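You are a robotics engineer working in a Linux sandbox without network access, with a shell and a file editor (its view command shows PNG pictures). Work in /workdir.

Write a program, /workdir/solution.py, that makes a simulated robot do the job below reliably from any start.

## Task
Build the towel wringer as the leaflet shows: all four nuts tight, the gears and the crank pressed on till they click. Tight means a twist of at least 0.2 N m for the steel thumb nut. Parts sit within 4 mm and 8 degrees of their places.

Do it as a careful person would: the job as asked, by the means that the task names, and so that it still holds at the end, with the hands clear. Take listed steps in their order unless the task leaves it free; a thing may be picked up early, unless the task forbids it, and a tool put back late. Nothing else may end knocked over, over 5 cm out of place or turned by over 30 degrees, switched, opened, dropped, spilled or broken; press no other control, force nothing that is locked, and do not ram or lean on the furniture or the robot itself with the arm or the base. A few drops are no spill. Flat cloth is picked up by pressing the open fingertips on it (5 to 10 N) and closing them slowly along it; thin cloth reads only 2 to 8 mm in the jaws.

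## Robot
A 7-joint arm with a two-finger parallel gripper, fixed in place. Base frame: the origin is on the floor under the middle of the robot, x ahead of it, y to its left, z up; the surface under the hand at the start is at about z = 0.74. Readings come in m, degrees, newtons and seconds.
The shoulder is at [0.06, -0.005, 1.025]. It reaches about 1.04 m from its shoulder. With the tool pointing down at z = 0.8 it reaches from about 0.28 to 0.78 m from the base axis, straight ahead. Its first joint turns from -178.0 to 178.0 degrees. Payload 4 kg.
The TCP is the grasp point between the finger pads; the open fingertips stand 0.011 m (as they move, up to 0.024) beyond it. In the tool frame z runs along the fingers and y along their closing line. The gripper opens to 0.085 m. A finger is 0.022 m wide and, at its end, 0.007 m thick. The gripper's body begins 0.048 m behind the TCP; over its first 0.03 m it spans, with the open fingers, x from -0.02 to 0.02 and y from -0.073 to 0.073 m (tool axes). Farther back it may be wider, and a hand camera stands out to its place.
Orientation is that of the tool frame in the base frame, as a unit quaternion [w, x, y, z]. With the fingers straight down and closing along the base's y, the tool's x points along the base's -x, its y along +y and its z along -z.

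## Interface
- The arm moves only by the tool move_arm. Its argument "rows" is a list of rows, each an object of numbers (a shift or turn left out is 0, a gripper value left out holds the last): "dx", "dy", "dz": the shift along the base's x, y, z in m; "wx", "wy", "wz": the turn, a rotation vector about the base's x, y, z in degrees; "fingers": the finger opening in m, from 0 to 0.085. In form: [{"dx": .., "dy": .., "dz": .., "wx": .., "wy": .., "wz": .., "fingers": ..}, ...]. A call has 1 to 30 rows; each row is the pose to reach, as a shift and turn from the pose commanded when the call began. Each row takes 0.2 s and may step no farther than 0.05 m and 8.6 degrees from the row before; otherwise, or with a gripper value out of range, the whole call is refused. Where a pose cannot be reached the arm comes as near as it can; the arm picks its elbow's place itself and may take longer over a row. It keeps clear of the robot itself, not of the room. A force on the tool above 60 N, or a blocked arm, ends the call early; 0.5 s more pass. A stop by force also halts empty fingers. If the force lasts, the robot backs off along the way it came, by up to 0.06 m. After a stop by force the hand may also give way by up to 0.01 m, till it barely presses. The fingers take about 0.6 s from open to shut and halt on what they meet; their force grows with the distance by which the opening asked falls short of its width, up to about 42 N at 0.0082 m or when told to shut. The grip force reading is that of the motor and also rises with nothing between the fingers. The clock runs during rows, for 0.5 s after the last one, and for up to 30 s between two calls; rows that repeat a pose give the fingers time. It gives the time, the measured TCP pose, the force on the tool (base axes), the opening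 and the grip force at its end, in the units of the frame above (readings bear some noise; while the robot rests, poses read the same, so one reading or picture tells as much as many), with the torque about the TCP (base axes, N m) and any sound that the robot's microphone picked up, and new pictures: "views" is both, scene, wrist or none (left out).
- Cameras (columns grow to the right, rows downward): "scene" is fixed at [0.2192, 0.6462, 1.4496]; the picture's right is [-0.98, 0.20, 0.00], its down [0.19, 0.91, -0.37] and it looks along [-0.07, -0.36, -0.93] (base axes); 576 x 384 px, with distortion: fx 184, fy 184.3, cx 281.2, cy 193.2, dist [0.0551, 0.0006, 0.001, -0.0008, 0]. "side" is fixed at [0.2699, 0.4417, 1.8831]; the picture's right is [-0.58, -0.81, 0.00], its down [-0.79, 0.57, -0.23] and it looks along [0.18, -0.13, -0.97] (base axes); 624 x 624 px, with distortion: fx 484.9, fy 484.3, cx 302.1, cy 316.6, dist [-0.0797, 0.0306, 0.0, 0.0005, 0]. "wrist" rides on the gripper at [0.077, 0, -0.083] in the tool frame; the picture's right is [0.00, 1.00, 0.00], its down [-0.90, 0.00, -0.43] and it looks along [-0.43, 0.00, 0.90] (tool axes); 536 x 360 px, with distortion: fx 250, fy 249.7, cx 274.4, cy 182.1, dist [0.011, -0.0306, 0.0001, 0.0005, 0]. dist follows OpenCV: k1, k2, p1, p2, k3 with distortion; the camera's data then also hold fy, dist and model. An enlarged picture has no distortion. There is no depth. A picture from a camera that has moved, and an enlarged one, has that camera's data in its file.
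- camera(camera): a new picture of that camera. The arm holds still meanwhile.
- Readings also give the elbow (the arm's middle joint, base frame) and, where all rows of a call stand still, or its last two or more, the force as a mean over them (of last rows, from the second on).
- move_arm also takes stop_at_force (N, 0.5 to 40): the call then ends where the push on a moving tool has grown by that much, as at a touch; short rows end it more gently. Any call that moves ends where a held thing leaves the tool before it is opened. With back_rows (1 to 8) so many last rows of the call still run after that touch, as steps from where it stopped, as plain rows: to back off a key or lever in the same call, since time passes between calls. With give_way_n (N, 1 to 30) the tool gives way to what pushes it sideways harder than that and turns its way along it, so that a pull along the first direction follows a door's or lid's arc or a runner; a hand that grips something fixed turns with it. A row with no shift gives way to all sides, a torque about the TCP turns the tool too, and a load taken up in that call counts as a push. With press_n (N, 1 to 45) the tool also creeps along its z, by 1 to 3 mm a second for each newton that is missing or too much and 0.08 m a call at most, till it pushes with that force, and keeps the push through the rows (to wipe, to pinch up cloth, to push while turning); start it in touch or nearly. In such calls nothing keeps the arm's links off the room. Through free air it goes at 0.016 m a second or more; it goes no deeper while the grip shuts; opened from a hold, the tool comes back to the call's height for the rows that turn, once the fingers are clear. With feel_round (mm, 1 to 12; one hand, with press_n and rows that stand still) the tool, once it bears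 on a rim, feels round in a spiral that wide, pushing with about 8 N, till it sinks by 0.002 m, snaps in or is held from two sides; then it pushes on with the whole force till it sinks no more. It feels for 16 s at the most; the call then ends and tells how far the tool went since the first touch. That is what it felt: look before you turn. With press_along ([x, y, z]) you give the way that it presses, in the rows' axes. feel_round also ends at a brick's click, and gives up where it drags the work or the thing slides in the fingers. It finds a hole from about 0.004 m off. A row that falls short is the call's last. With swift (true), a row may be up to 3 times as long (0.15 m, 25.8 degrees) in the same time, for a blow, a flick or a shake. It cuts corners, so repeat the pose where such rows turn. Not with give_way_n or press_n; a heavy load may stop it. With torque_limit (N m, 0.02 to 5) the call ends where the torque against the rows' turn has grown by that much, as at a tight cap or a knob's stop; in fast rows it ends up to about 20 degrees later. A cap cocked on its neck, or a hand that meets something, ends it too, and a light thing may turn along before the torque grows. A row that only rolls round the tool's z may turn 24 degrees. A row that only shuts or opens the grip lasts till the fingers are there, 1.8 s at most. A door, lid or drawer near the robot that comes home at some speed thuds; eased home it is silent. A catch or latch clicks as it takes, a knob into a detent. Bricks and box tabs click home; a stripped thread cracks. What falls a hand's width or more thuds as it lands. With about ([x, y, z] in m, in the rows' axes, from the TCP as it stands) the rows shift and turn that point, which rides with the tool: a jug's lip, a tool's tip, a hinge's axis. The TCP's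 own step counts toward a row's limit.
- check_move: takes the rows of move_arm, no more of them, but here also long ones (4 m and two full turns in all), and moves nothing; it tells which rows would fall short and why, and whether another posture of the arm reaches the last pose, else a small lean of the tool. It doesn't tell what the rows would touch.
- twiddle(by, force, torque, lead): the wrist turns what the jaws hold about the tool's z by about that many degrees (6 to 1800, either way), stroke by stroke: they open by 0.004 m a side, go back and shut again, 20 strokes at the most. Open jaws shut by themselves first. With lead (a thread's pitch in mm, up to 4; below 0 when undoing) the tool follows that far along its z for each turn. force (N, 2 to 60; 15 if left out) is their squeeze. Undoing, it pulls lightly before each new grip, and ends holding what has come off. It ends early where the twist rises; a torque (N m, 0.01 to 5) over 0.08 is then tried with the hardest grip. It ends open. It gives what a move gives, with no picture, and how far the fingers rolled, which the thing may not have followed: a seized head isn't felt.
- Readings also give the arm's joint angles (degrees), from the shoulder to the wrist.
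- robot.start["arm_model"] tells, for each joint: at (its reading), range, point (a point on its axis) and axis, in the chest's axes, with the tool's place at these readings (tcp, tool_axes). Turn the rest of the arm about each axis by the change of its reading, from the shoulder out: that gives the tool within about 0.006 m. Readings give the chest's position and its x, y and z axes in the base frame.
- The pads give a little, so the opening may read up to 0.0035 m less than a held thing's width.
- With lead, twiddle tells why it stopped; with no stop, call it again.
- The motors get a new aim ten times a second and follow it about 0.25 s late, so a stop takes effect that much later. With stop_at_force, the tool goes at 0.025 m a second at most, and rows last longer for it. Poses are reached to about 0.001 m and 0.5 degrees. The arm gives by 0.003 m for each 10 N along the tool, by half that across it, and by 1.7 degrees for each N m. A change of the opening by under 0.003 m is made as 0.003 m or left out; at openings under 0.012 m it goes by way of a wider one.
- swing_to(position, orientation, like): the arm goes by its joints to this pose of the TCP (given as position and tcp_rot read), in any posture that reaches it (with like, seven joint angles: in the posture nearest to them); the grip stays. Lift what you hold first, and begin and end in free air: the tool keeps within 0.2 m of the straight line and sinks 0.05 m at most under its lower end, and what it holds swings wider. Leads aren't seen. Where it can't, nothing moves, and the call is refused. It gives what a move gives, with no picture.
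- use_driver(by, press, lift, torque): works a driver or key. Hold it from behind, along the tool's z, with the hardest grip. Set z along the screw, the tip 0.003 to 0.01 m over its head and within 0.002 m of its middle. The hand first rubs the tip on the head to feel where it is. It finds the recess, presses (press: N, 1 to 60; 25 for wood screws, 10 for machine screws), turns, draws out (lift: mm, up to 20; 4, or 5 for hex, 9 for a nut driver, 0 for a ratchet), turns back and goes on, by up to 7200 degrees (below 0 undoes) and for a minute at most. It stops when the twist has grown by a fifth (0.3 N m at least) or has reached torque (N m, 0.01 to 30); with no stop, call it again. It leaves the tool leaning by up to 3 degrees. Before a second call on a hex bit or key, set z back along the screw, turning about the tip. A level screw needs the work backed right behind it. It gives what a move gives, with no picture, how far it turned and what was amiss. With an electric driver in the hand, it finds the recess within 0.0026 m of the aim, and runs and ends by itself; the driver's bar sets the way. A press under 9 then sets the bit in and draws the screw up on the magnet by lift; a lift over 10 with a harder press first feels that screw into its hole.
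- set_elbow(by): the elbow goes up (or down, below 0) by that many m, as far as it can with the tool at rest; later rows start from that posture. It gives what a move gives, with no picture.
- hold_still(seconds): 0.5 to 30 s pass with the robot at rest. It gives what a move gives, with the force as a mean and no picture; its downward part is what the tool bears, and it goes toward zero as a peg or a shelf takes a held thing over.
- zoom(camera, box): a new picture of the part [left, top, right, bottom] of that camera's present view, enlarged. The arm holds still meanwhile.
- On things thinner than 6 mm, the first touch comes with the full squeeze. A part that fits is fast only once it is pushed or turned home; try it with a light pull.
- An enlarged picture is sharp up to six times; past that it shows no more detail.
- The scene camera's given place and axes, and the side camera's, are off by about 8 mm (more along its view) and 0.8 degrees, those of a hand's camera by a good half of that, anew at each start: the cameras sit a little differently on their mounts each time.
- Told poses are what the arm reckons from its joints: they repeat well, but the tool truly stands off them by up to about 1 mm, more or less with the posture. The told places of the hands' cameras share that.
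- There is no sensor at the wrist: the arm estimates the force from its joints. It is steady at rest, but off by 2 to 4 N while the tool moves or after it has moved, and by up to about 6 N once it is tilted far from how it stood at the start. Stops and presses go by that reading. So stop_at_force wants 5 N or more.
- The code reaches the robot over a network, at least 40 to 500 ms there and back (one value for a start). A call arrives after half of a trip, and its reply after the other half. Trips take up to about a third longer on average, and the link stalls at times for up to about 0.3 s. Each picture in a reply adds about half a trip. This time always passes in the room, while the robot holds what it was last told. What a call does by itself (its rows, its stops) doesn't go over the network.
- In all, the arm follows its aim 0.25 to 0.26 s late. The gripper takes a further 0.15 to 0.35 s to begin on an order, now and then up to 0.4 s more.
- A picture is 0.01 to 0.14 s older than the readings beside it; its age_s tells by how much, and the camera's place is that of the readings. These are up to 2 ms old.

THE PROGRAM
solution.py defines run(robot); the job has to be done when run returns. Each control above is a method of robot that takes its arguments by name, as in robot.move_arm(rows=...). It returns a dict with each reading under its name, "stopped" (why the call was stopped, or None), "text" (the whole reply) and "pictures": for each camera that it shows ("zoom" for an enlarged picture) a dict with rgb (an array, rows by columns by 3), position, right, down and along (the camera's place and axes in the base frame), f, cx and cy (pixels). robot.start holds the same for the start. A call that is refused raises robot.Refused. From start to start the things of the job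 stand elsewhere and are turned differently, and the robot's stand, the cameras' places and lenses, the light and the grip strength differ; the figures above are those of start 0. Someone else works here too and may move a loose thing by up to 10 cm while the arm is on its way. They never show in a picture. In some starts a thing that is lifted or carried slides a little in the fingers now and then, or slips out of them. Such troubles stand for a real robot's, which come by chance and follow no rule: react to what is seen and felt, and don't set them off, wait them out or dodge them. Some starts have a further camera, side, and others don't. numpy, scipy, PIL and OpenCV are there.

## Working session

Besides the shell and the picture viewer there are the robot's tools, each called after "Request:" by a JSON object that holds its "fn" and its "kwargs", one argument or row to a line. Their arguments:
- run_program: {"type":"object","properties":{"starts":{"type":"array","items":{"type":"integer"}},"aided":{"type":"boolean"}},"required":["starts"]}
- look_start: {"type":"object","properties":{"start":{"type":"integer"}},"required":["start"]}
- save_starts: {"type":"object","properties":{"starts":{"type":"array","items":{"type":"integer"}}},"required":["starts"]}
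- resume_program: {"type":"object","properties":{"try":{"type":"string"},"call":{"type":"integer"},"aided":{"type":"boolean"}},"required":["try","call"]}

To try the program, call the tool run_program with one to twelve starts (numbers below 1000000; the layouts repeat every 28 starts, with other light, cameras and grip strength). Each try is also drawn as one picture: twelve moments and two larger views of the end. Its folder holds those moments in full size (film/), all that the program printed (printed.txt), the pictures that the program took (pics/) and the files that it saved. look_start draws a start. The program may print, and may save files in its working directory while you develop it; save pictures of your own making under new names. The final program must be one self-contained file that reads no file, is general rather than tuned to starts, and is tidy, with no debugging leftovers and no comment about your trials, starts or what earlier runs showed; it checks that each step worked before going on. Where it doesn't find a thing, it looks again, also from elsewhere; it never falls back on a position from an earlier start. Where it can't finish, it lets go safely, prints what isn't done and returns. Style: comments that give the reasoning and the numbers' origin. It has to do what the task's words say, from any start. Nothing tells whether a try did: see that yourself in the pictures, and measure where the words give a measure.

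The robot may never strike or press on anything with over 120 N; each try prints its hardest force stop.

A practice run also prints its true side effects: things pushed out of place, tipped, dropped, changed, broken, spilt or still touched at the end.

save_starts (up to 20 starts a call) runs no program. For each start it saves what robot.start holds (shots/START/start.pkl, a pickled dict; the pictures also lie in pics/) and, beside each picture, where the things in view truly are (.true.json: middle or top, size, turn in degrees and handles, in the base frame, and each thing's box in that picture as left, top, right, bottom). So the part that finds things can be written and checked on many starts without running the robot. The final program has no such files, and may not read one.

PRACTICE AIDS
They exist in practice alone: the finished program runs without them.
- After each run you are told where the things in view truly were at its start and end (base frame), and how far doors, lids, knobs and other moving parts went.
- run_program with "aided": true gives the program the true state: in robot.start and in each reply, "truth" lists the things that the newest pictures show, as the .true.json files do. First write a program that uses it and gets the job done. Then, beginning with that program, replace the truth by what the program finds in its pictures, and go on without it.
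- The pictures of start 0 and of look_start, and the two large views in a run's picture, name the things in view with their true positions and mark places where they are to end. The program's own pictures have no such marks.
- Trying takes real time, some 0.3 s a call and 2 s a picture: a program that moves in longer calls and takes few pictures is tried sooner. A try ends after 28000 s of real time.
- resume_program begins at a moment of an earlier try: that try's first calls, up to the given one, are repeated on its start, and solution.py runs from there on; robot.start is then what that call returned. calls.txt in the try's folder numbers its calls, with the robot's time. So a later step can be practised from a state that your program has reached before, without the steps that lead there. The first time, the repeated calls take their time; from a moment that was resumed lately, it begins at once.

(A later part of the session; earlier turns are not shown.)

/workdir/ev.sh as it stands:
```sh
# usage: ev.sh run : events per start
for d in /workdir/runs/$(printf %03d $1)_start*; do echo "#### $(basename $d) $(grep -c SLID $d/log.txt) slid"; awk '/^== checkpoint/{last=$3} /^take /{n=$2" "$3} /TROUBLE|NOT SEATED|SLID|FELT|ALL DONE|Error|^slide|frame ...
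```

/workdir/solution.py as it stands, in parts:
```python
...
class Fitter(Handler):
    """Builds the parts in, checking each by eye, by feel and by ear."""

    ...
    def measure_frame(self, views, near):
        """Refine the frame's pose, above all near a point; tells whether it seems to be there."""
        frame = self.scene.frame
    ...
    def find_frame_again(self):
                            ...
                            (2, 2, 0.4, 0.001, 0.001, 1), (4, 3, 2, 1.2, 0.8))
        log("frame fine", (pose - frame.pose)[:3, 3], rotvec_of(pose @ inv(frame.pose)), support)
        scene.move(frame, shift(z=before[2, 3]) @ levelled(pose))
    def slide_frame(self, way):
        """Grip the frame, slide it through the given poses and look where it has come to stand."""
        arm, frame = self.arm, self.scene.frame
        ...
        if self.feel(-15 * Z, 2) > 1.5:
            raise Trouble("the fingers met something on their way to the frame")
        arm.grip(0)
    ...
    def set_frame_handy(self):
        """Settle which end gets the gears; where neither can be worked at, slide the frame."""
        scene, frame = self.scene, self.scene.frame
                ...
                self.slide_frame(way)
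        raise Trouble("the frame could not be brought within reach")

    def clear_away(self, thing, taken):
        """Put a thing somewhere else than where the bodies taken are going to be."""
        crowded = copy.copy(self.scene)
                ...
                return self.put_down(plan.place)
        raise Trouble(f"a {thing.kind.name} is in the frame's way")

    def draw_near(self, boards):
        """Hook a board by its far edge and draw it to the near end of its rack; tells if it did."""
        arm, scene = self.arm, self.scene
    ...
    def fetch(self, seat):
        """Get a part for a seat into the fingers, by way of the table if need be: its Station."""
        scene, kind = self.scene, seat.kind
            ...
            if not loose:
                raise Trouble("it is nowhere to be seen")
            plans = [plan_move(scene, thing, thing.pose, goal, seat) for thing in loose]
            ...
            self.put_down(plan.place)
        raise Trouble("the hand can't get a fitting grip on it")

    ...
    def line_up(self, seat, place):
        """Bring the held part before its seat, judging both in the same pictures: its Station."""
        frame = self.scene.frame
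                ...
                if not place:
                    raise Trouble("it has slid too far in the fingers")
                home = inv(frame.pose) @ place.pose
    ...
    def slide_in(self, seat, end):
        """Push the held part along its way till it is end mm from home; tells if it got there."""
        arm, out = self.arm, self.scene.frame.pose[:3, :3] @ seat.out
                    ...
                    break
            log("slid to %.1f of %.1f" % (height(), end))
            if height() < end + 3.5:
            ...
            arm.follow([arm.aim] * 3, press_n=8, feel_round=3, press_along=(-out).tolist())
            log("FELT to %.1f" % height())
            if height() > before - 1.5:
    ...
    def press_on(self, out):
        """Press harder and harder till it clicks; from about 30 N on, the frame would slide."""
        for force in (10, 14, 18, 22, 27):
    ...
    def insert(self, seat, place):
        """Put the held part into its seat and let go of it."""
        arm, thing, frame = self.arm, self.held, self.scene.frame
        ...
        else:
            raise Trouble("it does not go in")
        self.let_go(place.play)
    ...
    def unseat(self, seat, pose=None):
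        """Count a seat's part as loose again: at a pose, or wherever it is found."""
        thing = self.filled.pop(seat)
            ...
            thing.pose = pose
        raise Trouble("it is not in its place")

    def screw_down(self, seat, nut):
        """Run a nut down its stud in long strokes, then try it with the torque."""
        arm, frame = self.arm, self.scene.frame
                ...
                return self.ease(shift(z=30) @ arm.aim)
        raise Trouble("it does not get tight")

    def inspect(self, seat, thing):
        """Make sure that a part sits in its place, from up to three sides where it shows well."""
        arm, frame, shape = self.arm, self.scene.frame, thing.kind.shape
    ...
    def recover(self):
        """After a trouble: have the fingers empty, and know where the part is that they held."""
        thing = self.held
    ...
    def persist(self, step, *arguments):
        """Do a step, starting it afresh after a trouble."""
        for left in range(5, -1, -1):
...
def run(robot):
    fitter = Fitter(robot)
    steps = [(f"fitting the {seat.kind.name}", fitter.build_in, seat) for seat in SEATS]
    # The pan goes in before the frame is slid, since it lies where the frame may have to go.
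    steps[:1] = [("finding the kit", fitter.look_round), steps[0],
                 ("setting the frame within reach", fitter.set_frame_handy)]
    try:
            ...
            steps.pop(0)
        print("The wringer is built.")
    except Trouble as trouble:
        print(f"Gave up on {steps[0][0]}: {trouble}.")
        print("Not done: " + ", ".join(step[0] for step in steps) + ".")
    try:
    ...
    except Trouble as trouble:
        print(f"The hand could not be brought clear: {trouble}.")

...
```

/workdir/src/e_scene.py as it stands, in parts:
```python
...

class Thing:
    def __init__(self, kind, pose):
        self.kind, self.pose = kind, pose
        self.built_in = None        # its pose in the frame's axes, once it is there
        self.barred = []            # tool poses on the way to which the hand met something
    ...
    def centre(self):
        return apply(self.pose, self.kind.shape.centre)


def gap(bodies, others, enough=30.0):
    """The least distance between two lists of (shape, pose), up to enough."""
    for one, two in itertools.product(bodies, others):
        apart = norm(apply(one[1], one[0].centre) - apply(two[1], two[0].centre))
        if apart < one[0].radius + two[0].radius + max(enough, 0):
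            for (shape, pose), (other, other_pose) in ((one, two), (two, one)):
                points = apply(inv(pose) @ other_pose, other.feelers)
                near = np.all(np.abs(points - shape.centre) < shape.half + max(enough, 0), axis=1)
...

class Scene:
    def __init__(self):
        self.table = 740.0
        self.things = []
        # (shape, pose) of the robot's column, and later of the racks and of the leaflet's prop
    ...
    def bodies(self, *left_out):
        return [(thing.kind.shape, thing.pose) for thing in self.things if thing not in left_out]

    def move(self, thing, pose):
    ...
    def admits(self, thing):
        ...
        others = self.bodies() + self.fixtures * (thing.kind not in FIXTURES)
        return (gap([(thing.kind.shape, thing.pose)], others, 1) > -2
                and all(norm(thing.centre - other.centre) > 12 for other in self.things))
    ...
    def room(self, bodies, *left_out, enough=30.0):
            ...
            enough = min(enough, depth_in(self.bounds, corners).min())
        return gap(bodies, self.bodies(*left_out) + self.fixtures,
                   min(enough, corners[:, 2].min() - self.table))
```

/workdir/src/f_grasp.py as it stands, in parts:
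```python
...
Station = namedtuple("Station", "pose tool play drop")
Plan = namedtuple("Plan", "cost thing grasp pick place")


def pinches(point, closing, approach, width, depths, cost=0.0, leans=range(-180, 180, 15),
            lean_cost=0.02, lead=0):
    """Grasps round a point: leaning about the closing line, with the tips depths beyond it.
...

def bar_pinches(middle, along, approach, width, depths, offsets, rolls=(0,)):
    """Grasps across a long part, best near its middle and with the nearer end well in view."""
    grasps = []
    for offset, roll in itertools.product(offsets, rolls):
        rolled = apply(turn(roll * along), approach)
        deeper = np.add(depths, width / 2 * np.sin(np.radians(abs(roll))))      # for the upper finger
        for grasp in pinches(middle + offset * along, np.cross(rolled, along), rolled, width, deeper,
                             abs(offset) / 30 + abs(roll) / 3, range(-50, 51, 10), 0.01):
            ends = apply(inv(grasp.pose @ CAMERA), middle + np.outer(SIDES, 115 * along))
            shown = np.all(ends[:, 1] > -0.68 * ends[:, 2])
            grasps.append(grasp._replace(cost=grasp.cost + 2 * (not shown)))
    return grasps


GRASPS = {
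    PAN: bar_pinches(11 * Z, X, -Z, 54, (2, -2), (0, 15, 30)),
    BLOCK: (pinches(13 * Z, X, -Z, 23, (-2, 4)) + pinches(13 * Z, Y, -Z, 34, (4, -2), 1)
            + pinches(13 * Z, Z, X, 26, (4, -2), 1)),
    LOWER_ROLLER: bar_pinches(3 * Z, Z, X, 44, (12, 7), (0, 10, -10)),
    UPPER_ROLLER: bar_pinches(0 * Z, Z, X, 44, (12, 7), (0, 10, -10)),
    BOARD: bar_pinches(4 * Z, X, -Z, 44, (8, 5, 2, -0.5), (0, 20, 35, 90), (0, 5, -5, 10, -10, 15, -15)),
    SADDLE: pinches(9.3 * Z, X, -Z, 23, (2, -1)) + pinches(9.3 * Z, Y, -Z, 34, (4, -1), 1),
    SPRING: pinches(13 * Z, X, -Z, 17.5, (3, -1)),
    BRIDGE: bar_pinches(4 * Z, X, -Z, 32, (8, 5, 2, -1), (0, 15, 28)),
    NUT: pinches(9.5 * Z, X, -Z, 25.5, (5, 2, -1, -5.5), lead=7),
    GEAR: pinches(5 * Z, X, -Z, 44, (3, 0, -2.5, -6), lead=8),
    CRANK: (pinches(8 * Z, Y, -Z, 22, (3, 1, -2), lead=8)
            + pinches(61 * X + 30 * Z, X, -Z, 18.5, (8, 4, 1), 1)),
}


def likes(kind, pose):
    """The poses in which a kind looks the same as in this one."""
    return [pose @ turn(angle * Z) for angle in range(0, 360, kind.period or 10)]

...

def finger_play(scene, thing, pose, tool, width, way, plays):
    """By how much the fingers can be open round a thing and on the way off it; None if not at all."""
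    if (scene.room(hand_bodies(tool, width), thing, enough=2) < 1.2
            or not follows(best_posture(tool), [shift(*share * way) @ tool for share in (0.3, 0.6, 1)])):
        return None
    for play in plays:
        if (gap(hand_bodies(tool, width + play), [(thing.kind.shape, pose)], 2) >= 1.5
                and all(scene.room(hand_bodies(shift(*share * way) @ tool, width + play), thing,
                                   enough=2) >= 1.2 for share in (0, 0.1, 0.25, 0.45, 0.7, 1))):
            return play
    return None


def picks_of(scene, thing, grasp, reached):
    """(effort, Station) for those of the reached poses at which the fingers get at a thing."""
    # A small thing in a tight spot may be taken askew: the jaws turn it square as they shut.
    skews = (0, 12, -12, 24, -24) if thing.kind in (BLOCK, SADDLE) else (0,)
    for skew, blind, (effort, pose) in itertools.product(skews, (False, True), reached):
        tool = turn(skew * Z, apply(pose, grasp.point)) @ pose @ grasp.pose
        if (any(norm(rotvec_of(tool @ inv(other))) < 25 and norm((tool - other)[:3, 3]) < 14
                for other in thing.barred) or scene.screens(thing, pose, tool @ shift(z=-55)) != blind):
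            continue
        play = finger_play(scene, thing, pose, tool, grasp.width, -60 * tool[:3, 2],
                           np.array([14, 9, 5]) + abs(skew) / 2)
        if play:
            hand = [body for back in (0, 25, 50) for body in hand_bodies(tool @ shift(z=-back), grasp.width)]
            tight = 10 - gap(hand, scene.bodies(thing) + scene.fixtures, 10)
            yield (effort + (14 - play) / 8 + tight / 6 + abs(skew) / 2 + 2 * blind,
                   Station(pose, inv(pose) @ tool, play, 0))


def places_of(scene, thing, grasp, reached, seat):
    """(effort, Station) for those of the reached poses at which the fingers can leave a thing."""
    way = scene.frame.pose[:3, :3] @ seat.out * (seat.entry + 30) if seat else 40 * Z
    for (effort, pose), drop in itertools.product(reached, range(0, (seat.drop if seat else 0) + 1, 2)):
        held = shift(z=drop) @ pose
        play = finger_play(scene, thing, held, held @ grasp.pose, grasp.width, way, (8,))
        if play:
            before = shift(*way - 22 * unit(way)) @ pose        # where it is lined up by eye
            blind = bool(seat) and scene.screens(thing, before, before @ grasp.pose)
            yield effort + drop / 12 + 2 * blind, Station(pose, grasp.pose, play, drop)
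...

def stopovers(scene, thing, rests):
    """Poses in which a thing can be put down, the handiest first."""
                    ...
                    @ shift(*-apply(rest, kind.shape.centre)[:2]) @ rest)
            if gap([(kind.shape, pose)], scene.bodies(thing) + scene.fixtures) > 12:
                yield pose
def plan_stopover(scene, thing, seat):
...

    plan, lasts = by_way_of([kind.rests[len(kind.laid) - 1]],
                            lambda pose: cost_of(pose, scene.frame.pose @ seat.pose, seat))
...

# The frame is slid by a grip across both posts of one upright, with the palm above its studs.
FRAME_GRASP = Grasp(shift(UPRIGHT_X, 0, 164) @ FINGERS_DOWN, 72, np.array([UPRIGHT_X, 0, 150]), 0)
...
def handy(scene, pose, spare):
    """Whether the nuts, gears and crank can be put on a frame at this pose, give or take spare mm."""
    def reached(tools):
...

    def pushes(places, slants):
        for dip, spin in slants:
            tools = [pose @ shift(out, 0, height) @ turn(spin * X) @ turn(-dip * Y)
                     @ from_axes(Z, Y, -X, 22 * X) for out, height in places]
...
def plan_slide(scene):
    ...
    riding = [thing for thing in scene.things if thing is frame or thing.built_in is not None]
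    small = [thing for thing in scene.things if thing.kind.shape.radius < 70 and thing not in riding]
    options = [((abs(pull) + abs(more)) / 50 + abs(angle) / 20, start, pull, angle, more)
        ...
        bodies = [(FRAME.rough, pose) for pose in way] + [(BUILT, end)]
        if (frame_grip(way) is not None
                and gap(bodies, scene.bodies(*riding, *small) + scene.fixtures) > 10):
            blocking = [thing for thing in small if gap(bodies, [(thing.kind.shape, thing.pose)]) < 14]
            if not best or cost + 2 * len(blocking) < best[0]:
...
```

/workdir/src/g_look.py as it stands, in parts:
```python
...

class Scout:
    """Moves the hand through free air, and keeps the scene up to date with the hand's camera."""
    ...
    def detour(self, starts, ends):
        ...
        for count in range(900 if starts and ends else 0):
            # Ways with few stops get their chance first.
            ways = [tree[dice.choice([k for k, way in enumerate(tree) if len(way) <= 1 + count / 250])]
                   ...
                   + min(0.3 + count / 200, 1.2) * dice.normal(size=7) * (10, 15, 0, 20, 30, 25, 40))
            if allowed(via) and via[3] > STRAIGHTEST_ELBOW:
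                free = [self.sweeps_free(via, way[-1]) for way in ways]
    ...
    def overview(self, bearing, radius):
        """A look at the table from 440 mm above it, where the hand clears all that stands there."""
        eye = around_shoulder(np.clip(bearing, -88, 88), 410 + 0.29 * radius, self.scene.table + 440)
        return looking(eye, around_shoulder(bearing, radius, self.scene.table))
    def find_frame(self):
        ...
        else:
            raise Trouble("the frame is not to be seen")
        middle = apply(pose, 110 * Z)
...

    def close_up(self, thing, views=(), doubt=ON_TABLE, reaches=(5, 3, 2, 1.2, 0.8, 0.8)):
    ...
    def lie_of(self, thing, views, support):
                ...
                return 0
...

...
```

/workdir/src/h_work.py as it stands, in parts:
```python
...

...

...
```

```bash
cd /workdir && cat > t.py <<'EOF'
from ed import sub
sub('c_',
'''    body={"brass": [slab(11.35, 11.85, 0, 11.7), *mirrored((-11.35, 11.35), (6.7, 11.85), (11.7, 26)),
''','''    body={"brass": [slab(11.35, 11.85, 0, 11.7),
                    *mirrored((-11.35, 11.35), (6.7, 11.85), (11.7, 26)),
''',
'''"""Likely poses, with their scores, of a kind that lies as rest does, on one of props if given."""''',
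'''"""(score, pose) of where a kind seems to lie as rest does; on one of the props, if given."""''')
sub('d_',
'''"""What takes a told pose to the true one, where the joints stand offsets beyond their readings."""''',
'''"""What takes a told pose to the true one, if the joints stand offsets past their readings."""''',
'''    return np.all(np.abs(joints) <= JOINT_LIMITS) and joints[1] > STEEPEST_UPPER_ARM and joints[5] > -45''',
'''    return (np.all(np.abs(joints) <= JOINT_LIMITS) and joints[1] > STEEPEST_UPPER_ARM
            and joints[5] > -45)''',
'''"""Whether the arm gets from a posture (or None) through near poses without a leap of a joint."""''',
'''"""Whether the arm gets from a posture (or None) through near poses with no joint leaping."""''',
'''step=1)


# The gripper's base''','''step=1)

# The gripper's base''')
sub('f_',
("def bar_pinches(","def likes("),
'''def bar_pinches(middle, along, approach, width, depths, offsets, rolls=(0,)):
    """Grasps across a long part, best near its middle and with the nearer end well in view."""
    grasps = []
    for offset, roll in itertools.product(offsets, rolls):
        rolled = apply(turn(roll * along), approach)
        # Rolled, the tips go deeper, so that the upper one still bears on the part.
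        deeper = np.add(depths, width / 2 * np.sin(np.radians(abs(roll))))
        for grasp in pinches(middle + offset * along, np.cross(rolled, along), rolled, width,
                             deeper, abs(offset) / 30 + abs(roll) / 3, range(-50, 51, 10), 0.01):
            ends = apply(inv(grasp.pose @ CAMERA), middle + np.outer(SIDES, 115 * along))
            shown = np.all(ends[:, 1] > -0.68 * ends[:, 2])     # below the picture's upper edge
            grasps.append(grasp._replace(cost=grasp.cost + 2 * (not shown)))
    return grasps


GRASPS = {
    PAN: bar_pinches(11 * Z, X, -Z, 54, (2, -2), (0, 15, 30)),
    BLOCK: (pinches(13 * Z, X, -Z, 23, (-2, 4)) + pinches(13 * Z, Y, -Z, 34, (4, -2), 1)
            + pinches(13 * Z, Z, X, 26, (4, -2), 1)),
    LOWER_ROLLER: bar_pinches(3 * Z, Z, X, 44, (12, 7), (0, 10, -10)),
    UPPER_ROLLER: bar_pinches(0 * Z, Z, X, 44, (12, 7), (0, 10, -10)),
    BOARD: bar_pinches(4 * Z, X, -Z, 44, (8, 5, 2, -0.5), (0, 20, 35, 90),
                       rolls=(0, 5, -5, 10, -10, 15, -15)),
    SADDLE: pinches(9.3 * Z, X, -Z, 23, (2, -1)) + pinches(9.3 * Z, Y, -Z, 34, (4, -1), 1),
    SPRING: pinches(13 * Z, X, -Z, 17.5, (3, -1)),
    BRIDGE: bar_pinches(4 * Z, X, -Z, 32, (8, 5, 2, -1), (0, 15, 28)),
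    NUT: pinches(9.5 * Z, X, -Z, 25.5, (5, 2, -1, -5.5), lead=7),
    GEAR: pinches(5 * Z, X, -Z, 44, (3, 0, -2.5, -6), lead=8),
    CRANK: (pinches(8 * Z, Y, -Z, 22, (3, 1, -2), lead=8)
            + pinches(61 * X + 30 * Z, X, -Z, 18.5, (8, 4, 1), 1)),
}


''',
("def finger_play(","def stopovers("),
'''def finger_play(scene, thing, pose, tool, width, way, plays):
    """The first of plays by which the fingers can be open round a thing and on the way off it."""
    def roomy(opening, shares):
        # 1.2 mm is a little more than the arm's error.
        return all(scene.room(hand_bodies(shift(*share * way) @ tool, opening), thing,
                              enough=2) >= 1.2 for share in shares)

    if roomy(width, [0]) and follows(best_posture(tool),
                                     [shift(*share * way) @ tool for share in (0.3, 0.6, 1)]):
        for play in plays:
            if (gap(hand_bodies(tool, width + play), [(thing.kind.shape, pose)], 2) >= 1.5
                    and roomy(width + play, (0, 0.1, 0.25, 0.45, 0.7, 1))):
                return play
    return None


def picks_of(scene, thing, grasp, reached):
    """(effort, Station) for those of the reached poses at which the fingers get at a thing."""
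    # A small thing in a tight spot may be taken askew: the jaws turn it square as they shut.
    skews = (0, 12, -12, 24, -24) if thing.kind in (BLOCK, SADDLE) else (0,)
    for skew, blind, (effort, pose) in itertools.product(skews, (False, True), reached):
        tool = turn(skew * Z, apply(pose, grasp.point)) @ pose @ grasp.pose
        if thing.bars(tool) or scene.screens(thing, pose, tool @ STAND_OFF) != blind:
            continue
        play = finger_play(scene, thing, pose, tool, grasp.width, -60 * tool[:3, 2],
                           np.array([14, 9, 5]) + abs(skew) / 2)
        if play:
            hand = [body for back in (0, 25, 50)
                    for body in hand_bodies(tool @ shift(z=-back), grasp.width)]
            tight = 10 - gap(hand, scene.obstacles(thing), 10)
            yield (effort + (14 - play) / 8 + tight / 6 + abs(skew) / 2 + 2 * blind,
                   Station(pose, inv(pose) @ tool, play, 0))


def places_of(scene, thing, grasp, reached, seat):
    """(effort, Station) for those of the reached poses at which the fingers can leave a thing."""
    out, entry = (scene.frame.pose[:3, :3] @ seat.out, seat.entry) if seat else (Z, 10)
    drops = range(0, seat.drop + 1, 2) if seat else [0]
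    for (effort, pose), drop in itertools.product(reached, drops):
        held = shift(z=drop) @ pose
        play = finger_play(scene, thing, held, held @ grasp.pose, grasp.width, (entry + 30) * out,
                           plays=[8])
        if play:
            lined_up = shift(*(entry + 8) * out) @ pose
            blind = bool(seat) and scene.screens(thing, lined_up, lined_up @ grasp.pose)
            yield effort + drop / 12 + 2 * blind, Station(pose, grasp.pose, play, drop)


def plan_move(scene, thing, start, goal, seat=None):
    """The best Plan to take a thing from start to goal (its seat, or a place on the table)."""
    kind = thing.kind
    starts, goals = likes(kind, start), likes(kind, goal)
    options = []
    for grasp in GRASPS[kind]:
        # A nut is turned about the tool's z; the crank is pushed on by its hub.
        if seat and (kind is NUT and grasp.pose[2, 2] > -0.999 or kind is CRANK and grasp.point[0]):
            continue
        picks = reaches(starts, grasp)
        places = picks and reaches(goals, grasp)
        if places:
            options.append((grasp.cost + picks[0][0] + places[0][0], grasp, picks, places))
    best = None
    for hope, grasp, picks, places in sorted(options, key=first):
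        if best and hope > best.cost - 0.2:
            break
        pick = min(itertools.islice(picks_of(scene, thing, grasp, picks), 3),
                   key=first, default=None)
        place = pick and next(places_of(scene, thing, grasp, places, seat), None)
        if place and (not best or grasp.cost + pick[0] + place[0] < best.cost):
            best = Plan(grasp.cost + pick[0] + place[0], thing, grasp, pick[1], place[1])
    return best


def free_spots(scene, thing):
    """Spots in easy reach with the most room round them. Amid the kit, there is surely table."""
    spots = np.array([around_shoulder(bearing, radius, scene.table)
                      for bearing in range(-88, 89, 4) for radius in range(400, 641, 30)])
    spots = spots[depth_in(scene.extent, spots) > 15]
    room = np.min([shape.distance(apply(inv(pose), spots + height * Z)) - height / 2
                   for shape, pose in scene.obstacles(thing) for height in (5, 90)], axis=0)
    merit = np.minimum(room, thing.kind.shape.radius + 50) - norm(spots - thing.centre, axis=1) / 25
    chosen = []
    for spot in spots[np.argsort(-merit)]:
        if all(norm(spot - other) > 55 for other in chosen):
            chosen.append(spot)
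    return chosen[:5]


''',
"scene.bodies(thing) + scene.fixtures) > 12","scene.obstacles(thing)) > 12",
("    plan, lasts = by_way_of(","# The frame is slid"),
'''    def cost_by_lasts(pose):
        costs = (cost + cost_of(pose, last) for cost, last in lasts[:8])
        return next(filter(np.isfinite, costs), np.inf)

    plan, lasts = by_way_of([kind.rests[len(kind.laid) - 1]],
                            lambda pose: cost_of(pose, scene.frame.pose @ seat.pose, seat))
    # What lies on its head, or with its top away from the robot, is stood up in two goes.
    on_a_side = [rest for rest in kind.rests if abs(rest[2, 2]) < 0.1]
    return plan or by_way_of(on_a_side, cost_by_lasts)[0]


''',
'''"""Whether the nuts, gears and crank can be put on a frame at this pose, give or take spare mm."""''',
'''"""Whether nuts, gears and crank can be put on a frame at this pose, give or take spare mm."""''',
'''    def pushes(places, slants):
''','''    def pushes(places, slants):
        # places are the ends of the push as the frame's (x, z); slants are the tool's (dip, spin).
''',
'''    small = [thing for thing in scene.things if thing.kind.shape.radius < 70 and thing not in riding]''',
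'''    small = [thing for thing in scene.things if thing.kind.small and thing not in riding]''',
'''        if (frame_grip(way) is not None
                and gap(bodies, scene.bodies(*riding, *small) + scene.fixtures) > 10):
            blocking = [thing for thing in small if gap(bodies, [(thing.kind.shape, thing.pose)]) < 14]''',
'''        if frame_grip(way) is not None and gap(bodies, scene.obstacles(*riding, *small)) > 10:
            blocking = [thing for thing in small if gap(bodies, [thing.body]) < 14]''',
'''Plan = namedtuple("Plan", "cost thing grasp pick place")
''','''Plan = namedtuple("Plan", "cost thing grasp pick place")

# The hand stops this far short of a grasp to look: small parts are then clear of the fingers.
STAND_OFF = shift(z=-55)
''')
sub('c_','''        self.rough = Shape(solids, rims, self.shape.radius / 7)
''','''        self.rough = Shape(solids, rims, self.shape.radius / 7)
        self.small = self.shape.radius < 70     # held, it shows whole in one picture
''')
sub('e_',
'''        return apply(self.pose, self.kind.shape.centre)
''','''        return apply(self.pose, self.kind.shape.centre)

    @property
    def body(self):
        return self.kind.shape, self.pose

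    def bars(self, tool):
        return any(norm(rotvec_of(tool @ inv(other))) < 25 and norm((tool - other)[:3, 3]) < 14
                   for other in self.barred)
''',
'''        return [(thing.kind.shape, thing.pose) for thing in self.things if thing not in left_out]
''','''        return [thing.body for thing in self.things if thing not in left_out]

    def obstacles(self, *left_out):
        return self.bodies(*left_out) + self.fixtures
''',
"gap([(thing.kind.shape, thing.pose)], others, 1)","gap([thing.body], others, 1)",
'''        return gap(bodies, self.bodies(*left_out) + self.fixtures,
                   min(enough, corners[:, 2].min() - self.table))''',
'''        return gap(bodies, self.obstacles(*left_out), min(enough, corners[:, 2].min() - self.table))''',
'''class Thing:
''','''class Thing:
    """One part of the kit, where it is believed to be."""

''',
'''class Scene:
''','''class Scene:
    """The table and all that is known to be on it."""

''',
"        self.table = 740.0\n","        self.table = 740.0      # as told; measured once the frame is found\n")
sub('g_',
('''            # Ways with few stops get''','''            if allowed(via)'''),
'''            # Short ways with few stops get their chance first.
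            spread = min(0.3 + count / 200, 1.2) * np.array([10, 15, 0, 20, 30, 25, 40])
            short = [[way for way in tree if len(way) <= 1 + count / 250] for tree in trees]
            ways = [some[dice.integers(len(some))] for some in short]
            via = dice.dirichlet((2, 2)) @ [way[-1] for way in ways] + dice.normal(0, spread)
''',
('''        eye = around_shoulder(np.clip(bearing, -88''','''    def close_up('''),
'''        table = self.scene.table
        eye = around_shoulder(np.clip(bearing, -88, 88), 410 + 0.29 * radius, table + 440)
        return looking(eye, around_shoulder(bearing, radius, table))

    def spot_frame(self):
        """The frame's rough pose. The more of the table has been seen, the less proof it takes."""
        guesses, pictures, rest = [], [], shift(z=self.scene.table)
        for bearing, enough in ((25, 0.55), (60, 0.3), (-10, 0.2), (-45, 0.12), (-75, 0.12)):
            self.freely(self.arm.swing(posture(self.overview(bearing, 520))))
            view = self.picture()
            pictures.append(view.rgb)
            view.white = self.white = table_colour(pictures)
            guesses += [(score * likeness([view], FRAME, pose), pose)
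                        for score, pose in scan(view, FRAME, rest)]
            score, pose = max(guesses, key=first, default=(0, None))
            log("frame", score)
            if score > enough:
                return pose
        raise Trouble("the frame is not to be seen")

    def upright_views(self, pose):
        """Enlarged views of both uprights of a frame at a pose."""
        return [self.picture(apply(pose, (s * UPRIGHT_X, 0, 120)), 95) for s in SIDES]

    def find_frame(self):
        """Find the frame, and calibrate the camera, the joints and the table's height on it."""
        arm, scene = self.arm, self.scene
        arm.grip(WIDE_OPEN)
        pose = self.spot_frame()
        middle = apply(pose, 110 * Z)
        bearing, radius = from_shoulder(middle)
        sights, pad_sights = [], []
        # Looks from both sides give depth; rolled ones tell the mount's errors from the frame's.
        for aside, nearer, roll in ((24, 90, 0), (0, 80, 75), (0, 30, 0), (-24, 90, 0),
                                    (0, 80, -75)):
            eyes = [around_shoulder(bearing + share * aside, max(420, radius - nearer) + out,
                                    scene.table + 420)
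                    for share in (1, 0.7, 0.4) for out in (0, 30, 60, 90)]
            postures = (posture(looking(eye, middle, share * roll))
                        for share in (1, 0.6) for eye in eyes)
            joints = next((joints for joints in postures if joints is not None), None)
            if joints is not None:
                self.freely(arm.swing(joints))
                pads = self.picture(apply(arm.pose, -8 * Z), 40)
                pads.hand = []
                pad_sights.append((pads, inv(arm.error) @ arm.pose))
                sights += [(view, arm.joints) for view in self.upright_views(pose)]
        self.mount, pose, arm.offsets = calibrate(pose, sights, pad_sights)
        arm.aim, views = arm.pose, list(map(first, sights))
        pose, support = fit(views, FRAME.shape, pose, (1, 1, 0.1, 0.02, 0.02, 1), (1,))
        log("mount", self.mount[:3, 3], rotvec_of(self.mount), pose[:3, 3], heading(pose[:, 0]), support, len(views), self.arm.offsets)
        if support < FRAME.sure:
            raise Trouble("the frame does not look as expected")
        scene.table, scene.frame = pose[2, 3], Thing(FRAME, pose)
        scene.things.append(scene.frame)

''',
'''        options, askew, level = [(support - 0.05, thing.pose)], [], turn(heading(thing.pose[:, 0]) * Z)
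''','''        options, askew = [(support - 0.05, thing.pose)], []
        level = turn(heading(thing.pose[:, 0]) * Z)
''',
"gap(body, scene.bodies() + scene.fixtures) < 3","gap(body, scene.obstacles()) < 3",
('''        if fallen and support > thing.kind.sure - 0.1''','''    def missing('''),
'''        whole = sum(shown(view) > 0.8 for _, view in chosen)
        if fallen and support > thing.kind.sure - 0.1 and whole < 2:
            # In one view alone, or at a picture's rim, the edges of other things can pass for it.
            for place in places_near(thing.centre, (14, -14)):
                if self.look_from([place]):
                    thing.pose, support, views = self.close_up(thing, views, doubt)
        if fallen:
            support, thing.pose = self.lie_of(thing, views, support)
        if thing.kind in SHAFT_ENDS and not self.tell_ends(thing):
            return 0
        return support * min(1, likeness(views, thing.kind, thing.pose) / 0.3)

    def tell_ends(self, roller):
        """Set a roller's pose the right way round; tells whether its ends clearly differ."""
        end, ways = SHAFT_ENDS[roller.kind], [roller.pose, roller.pose @ turn(180 * X)]
        supports = [fit([self.picture(apply(way, end.centre), 30)], end, way, [0.3] * 6, (1,))[1]
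                    for way in ways]
        log("ends", np.array(supports))
        roller.pose = ways[int(np.argmax(supports))]
        return np.ptp(supports) > 0.1

    def guesses(self, kind, stands, fallen):
        """(hint, pose, doubt) of where a kind may lie: on the table, then on top of things."""
        scene, views = self.scene, [view for _, view in stands]
        rests = [shift(z=scene.table) @ rest for rest in kind.laid + kind.rests * fallen]
        for hint, pose in candidates(self.past(views), kind, rests):
            yield hint, pose, ON_TABLE
        if fallen:
            rests = [shift(z=scene.table + ledge) @ rest for ledge in LEDGES for rest in kind.rests]
            # Nothing stays on the largest bodies, which are the leaflet and the robot's column.
            props = [body for body in scene.obstacles() if body[0].radius < 200]
            for hint, pose in candidates(self.past(views), kind, rests, props):
                yield hint, pose, ASKEW

    def search(self, kinds, stands, fallen=False):
        """Add to the scene those missing things of the kinds that the stands' views show."""
        scene = self.scene
        for kind in self.missing(kinds):
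            tried, certain = [], kind.sure + 0.1
            for hint, pose, doubt in self.guesses(kind, stands, fallen):
                thing = Thing(kind, pose)
                near = [score for score, other in tried if norm(thing.centre - other.centre) < 15]
                if hint > 0.15 and len(near) < 2 and sum(near) < certain and scene.admits(thing):
                    log("candidate", kind.name, "%.2f" % hint, thing.centre)
                    score = hint if kind is LEAFLET else self.confirm(thing, stands, doubt, fallen)
                    tried.append((score, thing))
                if len(scene.of(kind)) + sum(score > certain for score, _ in tried) >= kind.count:
                    break
            for score, thing in sorted(tried, key=first, reverse=True):
                if score > kind.sure and len(scene.of(kind)) < kind.count and scene.admits(thing):
                    scene.things.append(thing)
                    if kind in FIXTURES and not fallen:
                        scene.fixtures.append((FIXTURES[kind], thing.pose))

    def look_from(self, places):
        """The stands (tool pose, view) of overviews at those (bearing, radius) that are free."""
        stands = []
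        for pose in itertools.starmap(self.overview, places):
            if posture(pose) is not None and self.passable([pose], BERTH):
                self.travel(pose)
                self.open_to(WIDE_OPEN)
                view = self.picture()
                view.hand += self.load(self.arm.pose)
                stands.append((self.arm.pose, view))
        return stands

''',
'''class Scout:''','''def places_near(point, asides):
    """(bearing, radius) of overviews that show a point from so many degrees aside."""
    bearing, radius = from_shoulder(point)
    return [(bearing + aside, np.clip(radius - 40, 400, 720)) for aside in asides]


class Scout:''')
sub('h_',
('''        bearing, radius = from_shoulder(thing.centre)
        self.scene.things''','''        self.search('''),
'''        self.scene.things.remove(thing)
        stands = self.look_from(places_near(thing.centre, (12, -8)))
''',
"self.ease(thing.pose @ pick.tool @ shift(z=-55))","self.ease(thing.pose @ pick.tool @ STAND_OFF)",
"self.travel(thing.pose @ pick.tool @ shift(z=-55))","self.travel(thing.pose @ pick.tool @ STAND_OFF)",
"            self.ease(tool @ shift(z=-55))","            self.ease(tool @ STAND_OFF)",
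"self.ease(tool @ shift(z=-55) if","self.ease(tool @ STAND_OFF if",
("    def measure_hold(","        log(\"hold\""),
'''    def views_of_held(self):
        """A view of a small held thing; for a long one, the whole view and its end enlarged."""
        kind, tool = self.held.kind, self.arm.pose
        if kind.small:
            middle = apply(tool @ self.hold, kind.shape.centre)
            return [self.picture(middle, max(42, kind.shape.radius + 5))]
        ends = apply(self.hold, np.outer(SIDES, 0.8 * kind.shape.half * (kind.shape.half > 70)))
        return [self.picture(), self.picture(apply(tool, ends[np.argmax(ends[:, 0])]), 38)]

    def measure_hold(self):
        """Look how the held thing sits in the fingers; gives the views, which show more besides."""
        self.check_grip()
        thing, shape, tool = self.held, self.held.kind.shape, self.arm.pose
        views = self.past(self.views_of_held(), thing)
        basis = tool @ shift(*apply(self.gripped, self.grasp.point))
        roll = 2 if thing.kind is BOARD else 0.3    # gripped aslant, a board may right itself
        loose = min(1, 35 / shape.radius)           # the jaws square up long things well
        # One camera tells depth poorly, so the depth at which the thing was gripped holds, unless
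        # the picture is clearly better explained by its having slid.
        doubt = 1.2 * loose, 0.4, 0.01, roll, 0.4, 0.5 * loose
        pose, support = fit(views, shape, tool @ self.gripped, doubt, (2, 1.2, 0.8, 0.6), basis)
        # A slide goes downward along the pads' faces, and may tilt it about the closing line.
        down = unit(-tool[2, :3] * (1, 0, 1))
        basis = basis @ from_axes(np.cross(Y, down), Y, down, 0 * Z)
        local, slides = inv(basis) @ tool @ self.gripped, []
        for far, tilt in itertools.product((0, 4, 9), (0, 4, -4, 10, -10, 20, -20)):
            guess = basis @ motion((0, 0, far, 0, tilt, 0)) @ local
            doubt = 0.3, 0.4, 3 if far else 0.01, roll, 4, 0.3
            slid, better = fit(views, shape, guess, doubt, (4, 2.5, 1.5, 0.8), basis)
            change = inv(basis) @ slid @ inv(local)
            swung = np.radians(abs(rotvec_of(change)[1])) * shape.radius
            if change[2, 3] > -0.5 and max(change[2, 3], swung) > 2:
                slides.append((better, slid))
        better, slid = max(slides, key=first, default=(0, pose))
''',
'''        return self.held and -5''','''        # The pads give by up to 3.5 mm.
        return self.held and -5''')
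EOF
python t.py
cat > src/i_build.py <<'EOF'


# ---------------------------------------------------------------------------------------------
# Keeping track of the frame, and bringing things within reach.
# ---------------------------------------------------------------------------------------------

class Arranger(Handler):
    """Moves what the hand can't work at where it stands."""

    def measure_frame(self, views, near):
        """Refine the frame's pose, above all near a point; tells whether it seems to be there."""
        frame = self.scene.frame
        self.past(views, frame)

        def fitted(way):
            pose, support = fit(views, FRAME.shape, frame.pose @ shift(*way),
                                (1.2, 1.2, 0.4, 0.001, 0.001, 0.15), (3, 2, 1.2, 0.7), shift(*near))
            return shift(z=frame.pose[2, 3]) @ levelled(pose), support - 0.08 * any(way)

        pose, support = fitted(0 * X)
        if support < PLAIN - 0.05:
            pose, support = max(map(fitted, 3 * np.array([0 * X, X, -X, Y, -Y])), key=second)
        shown = sum(len(match.points) for match in matches_of(views, FRAME.shape, pose, 1))
        log("frame", *[x for d in [shift(*-near) @ pose @ inv(frame.pose) @ shift(*near)] for x in (d[:2, 3], rotvec_of(d)[2:])], "%.2f" % support, shown)
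        # The arm's own error is about 1 mm; more than that is believed of a clear view only.
        moved = norm(apply(pose @ inv(frame.pose), near) - near)
        if support > PLAIN - (0.11 if moved < 1 else 0.03):
            self.scene.move(frame, pose)
        return shown < 30 or support > FRAME.sure

    def find_frame_again(self):
        """Find the frame near where it was, with the same end at its +x."""
        scene, frame, before = self.scene, self.scene.frame, self.scene.frame.pose
        bearing, radius = from_shoulder(frame.centre)
        places = [(bearing + aside, radius) for aside in (14, -14)]
        views = [view for _, view in self.look_from(places)]

        def fitted(guess, doubt=ON_TABLE, reaches=(6, 4, 2, 1.5)):
            scene.move(frame, guess)
            return fit(self.past(views, frame, self.held), FRAME.shape, guess, doubt, reaches)

        guesses = [pose for view in views for _, pose in scan(view, FRAME, shift(z=scene.table))]
        best = max((fitted(max(likes(FRAME, guess), key=lambda like: like[:, 0] @ before[:, 0]))
                    for guess in [before] + guesses), key=second)
        # Its many parallel edges can hold a fit a few mm beside the truth, so a poor fit is tried
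        # again from round about.
        nudges = np.diag([8, 8, 0, 0, 0, 4])[[0, 1, 5]]
        for nudge in 2 * [*nudges, *-nudges]:
            if best[1] < PLAIN:
                best = max(best, fitted(best[0] @ motion(nudge)), key=second)
        pose, support = best
        log("frame again", (pose - before)[:3, 3], rotvec_of(pose @ inv(before)), support)
        scene.move(frame, pose if support > FRAME.sure else before)
        if support <= FRAME.sure:
            raise Trouble("the frame is not to be seen")
        views = [view for place in places[::-1] if self.look_from([place])
                 for view in self.upright_views(pose)]
        pose, support = fitted(pose, (2, 2, 0.4, 0.001, 0.001, 1), (4, 3, 2, 1.2, 0.8))
        log("frame fine", (pose - frame.pose)[:3, 3], rotvec_of(pose @ inv(frame.pose)), support)
        scene.move(frame, shift(z=before[2, 3]) @ levelled(pose))

    def slide_frame(self, way):
        """Grip the frame, slide it through the given poses and look where it has come to stand."""
        arm, frame = self.arm, self.scene.frame
        steps = [pose @ inv(way[0]) for pose in way]
        grip = inv(frame.pose) @ way[0] @ frame_grip(way)
        self.open_to(WIDE_OPEN)
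        self.travel(frame.pose @ grip @ shift(z=-60))
        for _ in range(2):
            if not self.measure_frame([self.picture()], arm.pose[:3, 3]):
                return self.find_frame_again()
            self.ease(frame.pose @ grip @ shift(z=-15))
        if self.feel(-15 * Z, 2) > 1.5:
            raise Trouble("the fingers met something on their way to the frame")
        arm.grip(0)
        if abs(arm.opening - FRAME_GRASP.width) < 3:
            tools = [step @ arm.aim for step in steps]
            # At 10 mm and 3 degrees a second, the heavy frame stays in the grip.
            arm.follow([pose for start, end in zip(tools, tools[1:])
                        for pose in between(start, end, 2, 0.6)])
            self.scene.move(frame, shift(z=frame.pose[2, 3]) @ levelled(arm.pose @ inv(grip)))
        arm.grip(WIDE_OPEN)
        self.ease(arm.aim @ shift(z=-70))
        self.find_frame_again()

    def set_frame_handy(self):
        """Settle which end gets the gears; where neither can be worked at, slide the frame."""
        scene, frame = self.scene, self.scene.frame
        for _ in range(10):
            for spare, pose in itertools.product((40, 20, 0), likes(FRAME, frame.pose)):
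                if handy(scene, pose, spare):
                    return scene.move(frame, pose)      # what is in by now is alike end for end
            way, blocking = plan_slide(scene)
            log("slide", (way[-1] - way[0])[:3, 3], rotvec_of(way[-1] @ inv(way[0])), [t.kind.name for t in blocking])
            if blocking:
                self.clear_away(blocking[0], [(BUILT, pose) for pose in way[::2]])
            else:
                self.slide_frame(way)
        raise Trouble("the frame could not be brought within reach")

    def clear_away(self, thing, taken):
        """Put a thing somewhere else than where the bodies taken are going to be."""
        crowded = copy.copy(self.scene)
        crowded.fixtures = crowded.fixtures + taken
        for pose in stopovers(crowded, thing, thing.kind.laid[::-1]):
            plan = plan_move(self.scene, thing, thing.pose, pose)
            if plan:
                self.take(plan)
                return self.put_down(plan.place)
        raise Trouble(f"a {thing.kind.name} is in the frame's way")

    def draw_near(self, boards):
        """Hook a board by its far edge and draw it to the near end of its rack; tells if it did."""
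        arm, scene = self.arm, self.scene
        board = min(boards, key=lambda board: from_shoulder(board.centre)[1])
        away = board.centre - SHOULDER
        board.pose = max(likes(BOARD, board.pose), key=lambda like: like[:3, 1] @ away)
        pull = max([-apply(inv(board.pose), pose[:3, 3])[1]
                    for shape, pose in scene.fixtures if shape is FIXTURES[BOARD]], default=0)
        if pull <= 15:
            return False
        self.open_to(WIDE_OPEN)
        for lean, along in itertools.product(range(25, 56, 5), (0, 25, -25)):
            # The fingertips' lower edges go 6 mm below its top, their sides 5 mm beyond its edge.
            hook = (shift(along, 27 + 6 * np.tan(np.radians(lean)), 2) @ turn(lean * X)
                    @ from_axes(Y, X, -Z, 0 * Z) @ shift(11, 0, -fingertip(WIDE_OPEN)))
            way = board.pose @ [shift(z=40) @ hook, hook, shift(y=-pull - 5) @ hook]
            joints = best_posture(way[0])
            if follows(joints, way) and joints[3] > 20 and self.passable(way[:2], 1):
                break
        else:
            return False
        log("draw", lean, along, pull)
        self.travel(way[0])
        board.pose = self.close_up(board)[0]
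        self.ease(board.pose @ shift(z=15) @ hook)
        if self.feel(-15 * Z, 2) < 2.5:
            self.feel(-(pull + 5) * board.pose[:3, 1], 4, BUMP)
            board.pose = board.pose @ shift(y=5 + (inv(board.pose) @ arm.pose - hook)[1, 3])
        self.ease(shift(*10 * board.pose[:3, 1] + 40 * Z) @ arm.aim)
        self.check_place(board)
        return True


# ---------------------------------------------------------------------------------------------
# Building the wringer.
# ---------------------------------------------------------------------------------------------

PITCH = 1.0     # mm; the studs are M6
TIGHT = 0.3     # N m: the 0.2 that is asked for, and the 0.1 by which the torque reading wavers
STROKE = 264    # degrees of one turning stroke, well inside the last joint's range


class Fitter(Arranger):
    """Builds the parts in, checking each by eye, by feel and by ear."""

    def __init__(self, robot):
        super().__init__(robot)
        self.filled = {}        # the part that has been put into each seat

    def fetch(self, seat):
        """Get a part for a seat into the fingers, by way of the table if need be: its Station."""
        scene, kind = self.scene, seat.kind
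        goal = scene.frame.pose @ seat.pose
        for _ in range(4):
            if not scene.loose(kind):
                self.survey([kind], fallen=True)
            loose = scene.loose(kind)
            if not loose:
                raise Trouble("it is nowhere to be seen")
            plans = [plan_move(scene, thing, thing.pose, goal, seat) for thing in loose]
            plan = min(filter(None, plans), key=first, default=None)
            # A board that the jaws reach only aslant is better drawn nearer, where there is room.
            square = plan and abs(plan.grasp.pose[2, 1]) < 0.1
            if kind is BOARD and not square and self.draw_near(loose):
                continue
            if plan:
                self.take(plan)
                return plan.place
            plan = next(filter(None, (plan_stopover(scene, thing, seat) for thing in loose)), None)
            if not plan:
                self.find_again(loose[0])       # it may lie otherwise than was thought
                break
            log("stopover", plan.place.pose[:3, 3])
            self.take(plan)
            self.put_down(plan.place)
        raise Trouble("the hand can't get a fitting grip on it")

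    def offset(self, seat, pose):
        """How far out of its seat a part at this pose is, and how far beside its way in."""
        way = (inv(self.scene.frame.pose) @ pose - seat.pose)[:3, 3]
        return way @ seat.out, norm(np.cross(way, seat.out))

    def height(self, seat):
        """How far out of its seat the held part is."""
        return self.offset(seat, self.arm.pose @ self.hold)[0]

    def line_up(self, seat, place):
        """Bring the held part before its seat, judging both in the same pictures: its Station."""
        frame = self.scene.frame
        home = inv(frame.pose) @ place.pose

        def tool_at(before):
            return frame.pose @ shift(*(seat.entry + before) * seat.out) @ home @ inv(self.hold)

        # A nut hides its stud, so it is held beside it for the looks.
        aside = shift(-24 * (seat.kind is NUT))
        looks, sought = [12, 5], False
        while looks:
            if self.has_slid():
                place = self.place_for(frame.pose @ seat.pose, seat)
                if not place:
                    raise Trouble("it has slid too far in the fingers")
                home = inv(frame.pose) @ place.pose
            change = inv(self.arm.aim) @ tool_at(12)
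            if norm(change[:3, 3]) > 30 or norm(rotvec_of(change)) > 10:
                self.travel(tool_at(30))
            self.ease(tool_at(looks.pop(0)) @ aside)
            near = apply(frame.pose @ home, seat.kind.shape.centre)
            if not self.measure_frame(self.measure_hold(), near) and not sought:
                self.find_frame_again()
                looks, sought = [12, 5], True
        self.ease(tool_at(3))
        return place

    def slide_in(self, seat, end):
        """Push the held part along its way till it is end mm from home; tells if it got there."""
        arm, out = self.arm, self.scene.frame.pose[:3, :3] @ seat.out
        for _ in range(3):
            # Slowly where it may catch, faster in between, and slowly again at the end.
            for mark, step in ((seat.entry - 6, 1), (end + 5, 3), (end, 1)):
                height = self.height(seat)
                if end <= mark < height - 0.5 and self.feel((mark - height) * out, step) > 2.5:
                    break
            height = self.height(seat)
            log("slid to %.1f of %.1f" % (height, end))
            if height < end + 3.5:
                return True
            early = height - seat.entry
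            if early > 1.2:
                # It stands out of the fingers farther than was thought, which also misled the eye.
                self.hold = self.gripped = shift(*-early * out @ arm.pose[:3, :3]) @ self.gripped
                return False
            arm.follow([arm.aim] * 3, press_n=8, feel_round=3, press_along=(-out).tolist())
            log("FELT to %.1f" % self.height(seat))
            if self.height(seat) > height - 1.5:
                break
        return False

    def press_on(self, out):
        """Press harder and harder till it clicks; from about 30 N on, the frame would slide."""
        for force in (10, 14, 18, 22, 27):
            self.arm.follow([self.arm.aim] * 10, press_n=force, press_along=(-out).tolist())
            if "snap" in self.arm.heard or "click" in self.arm.heard:
                return True
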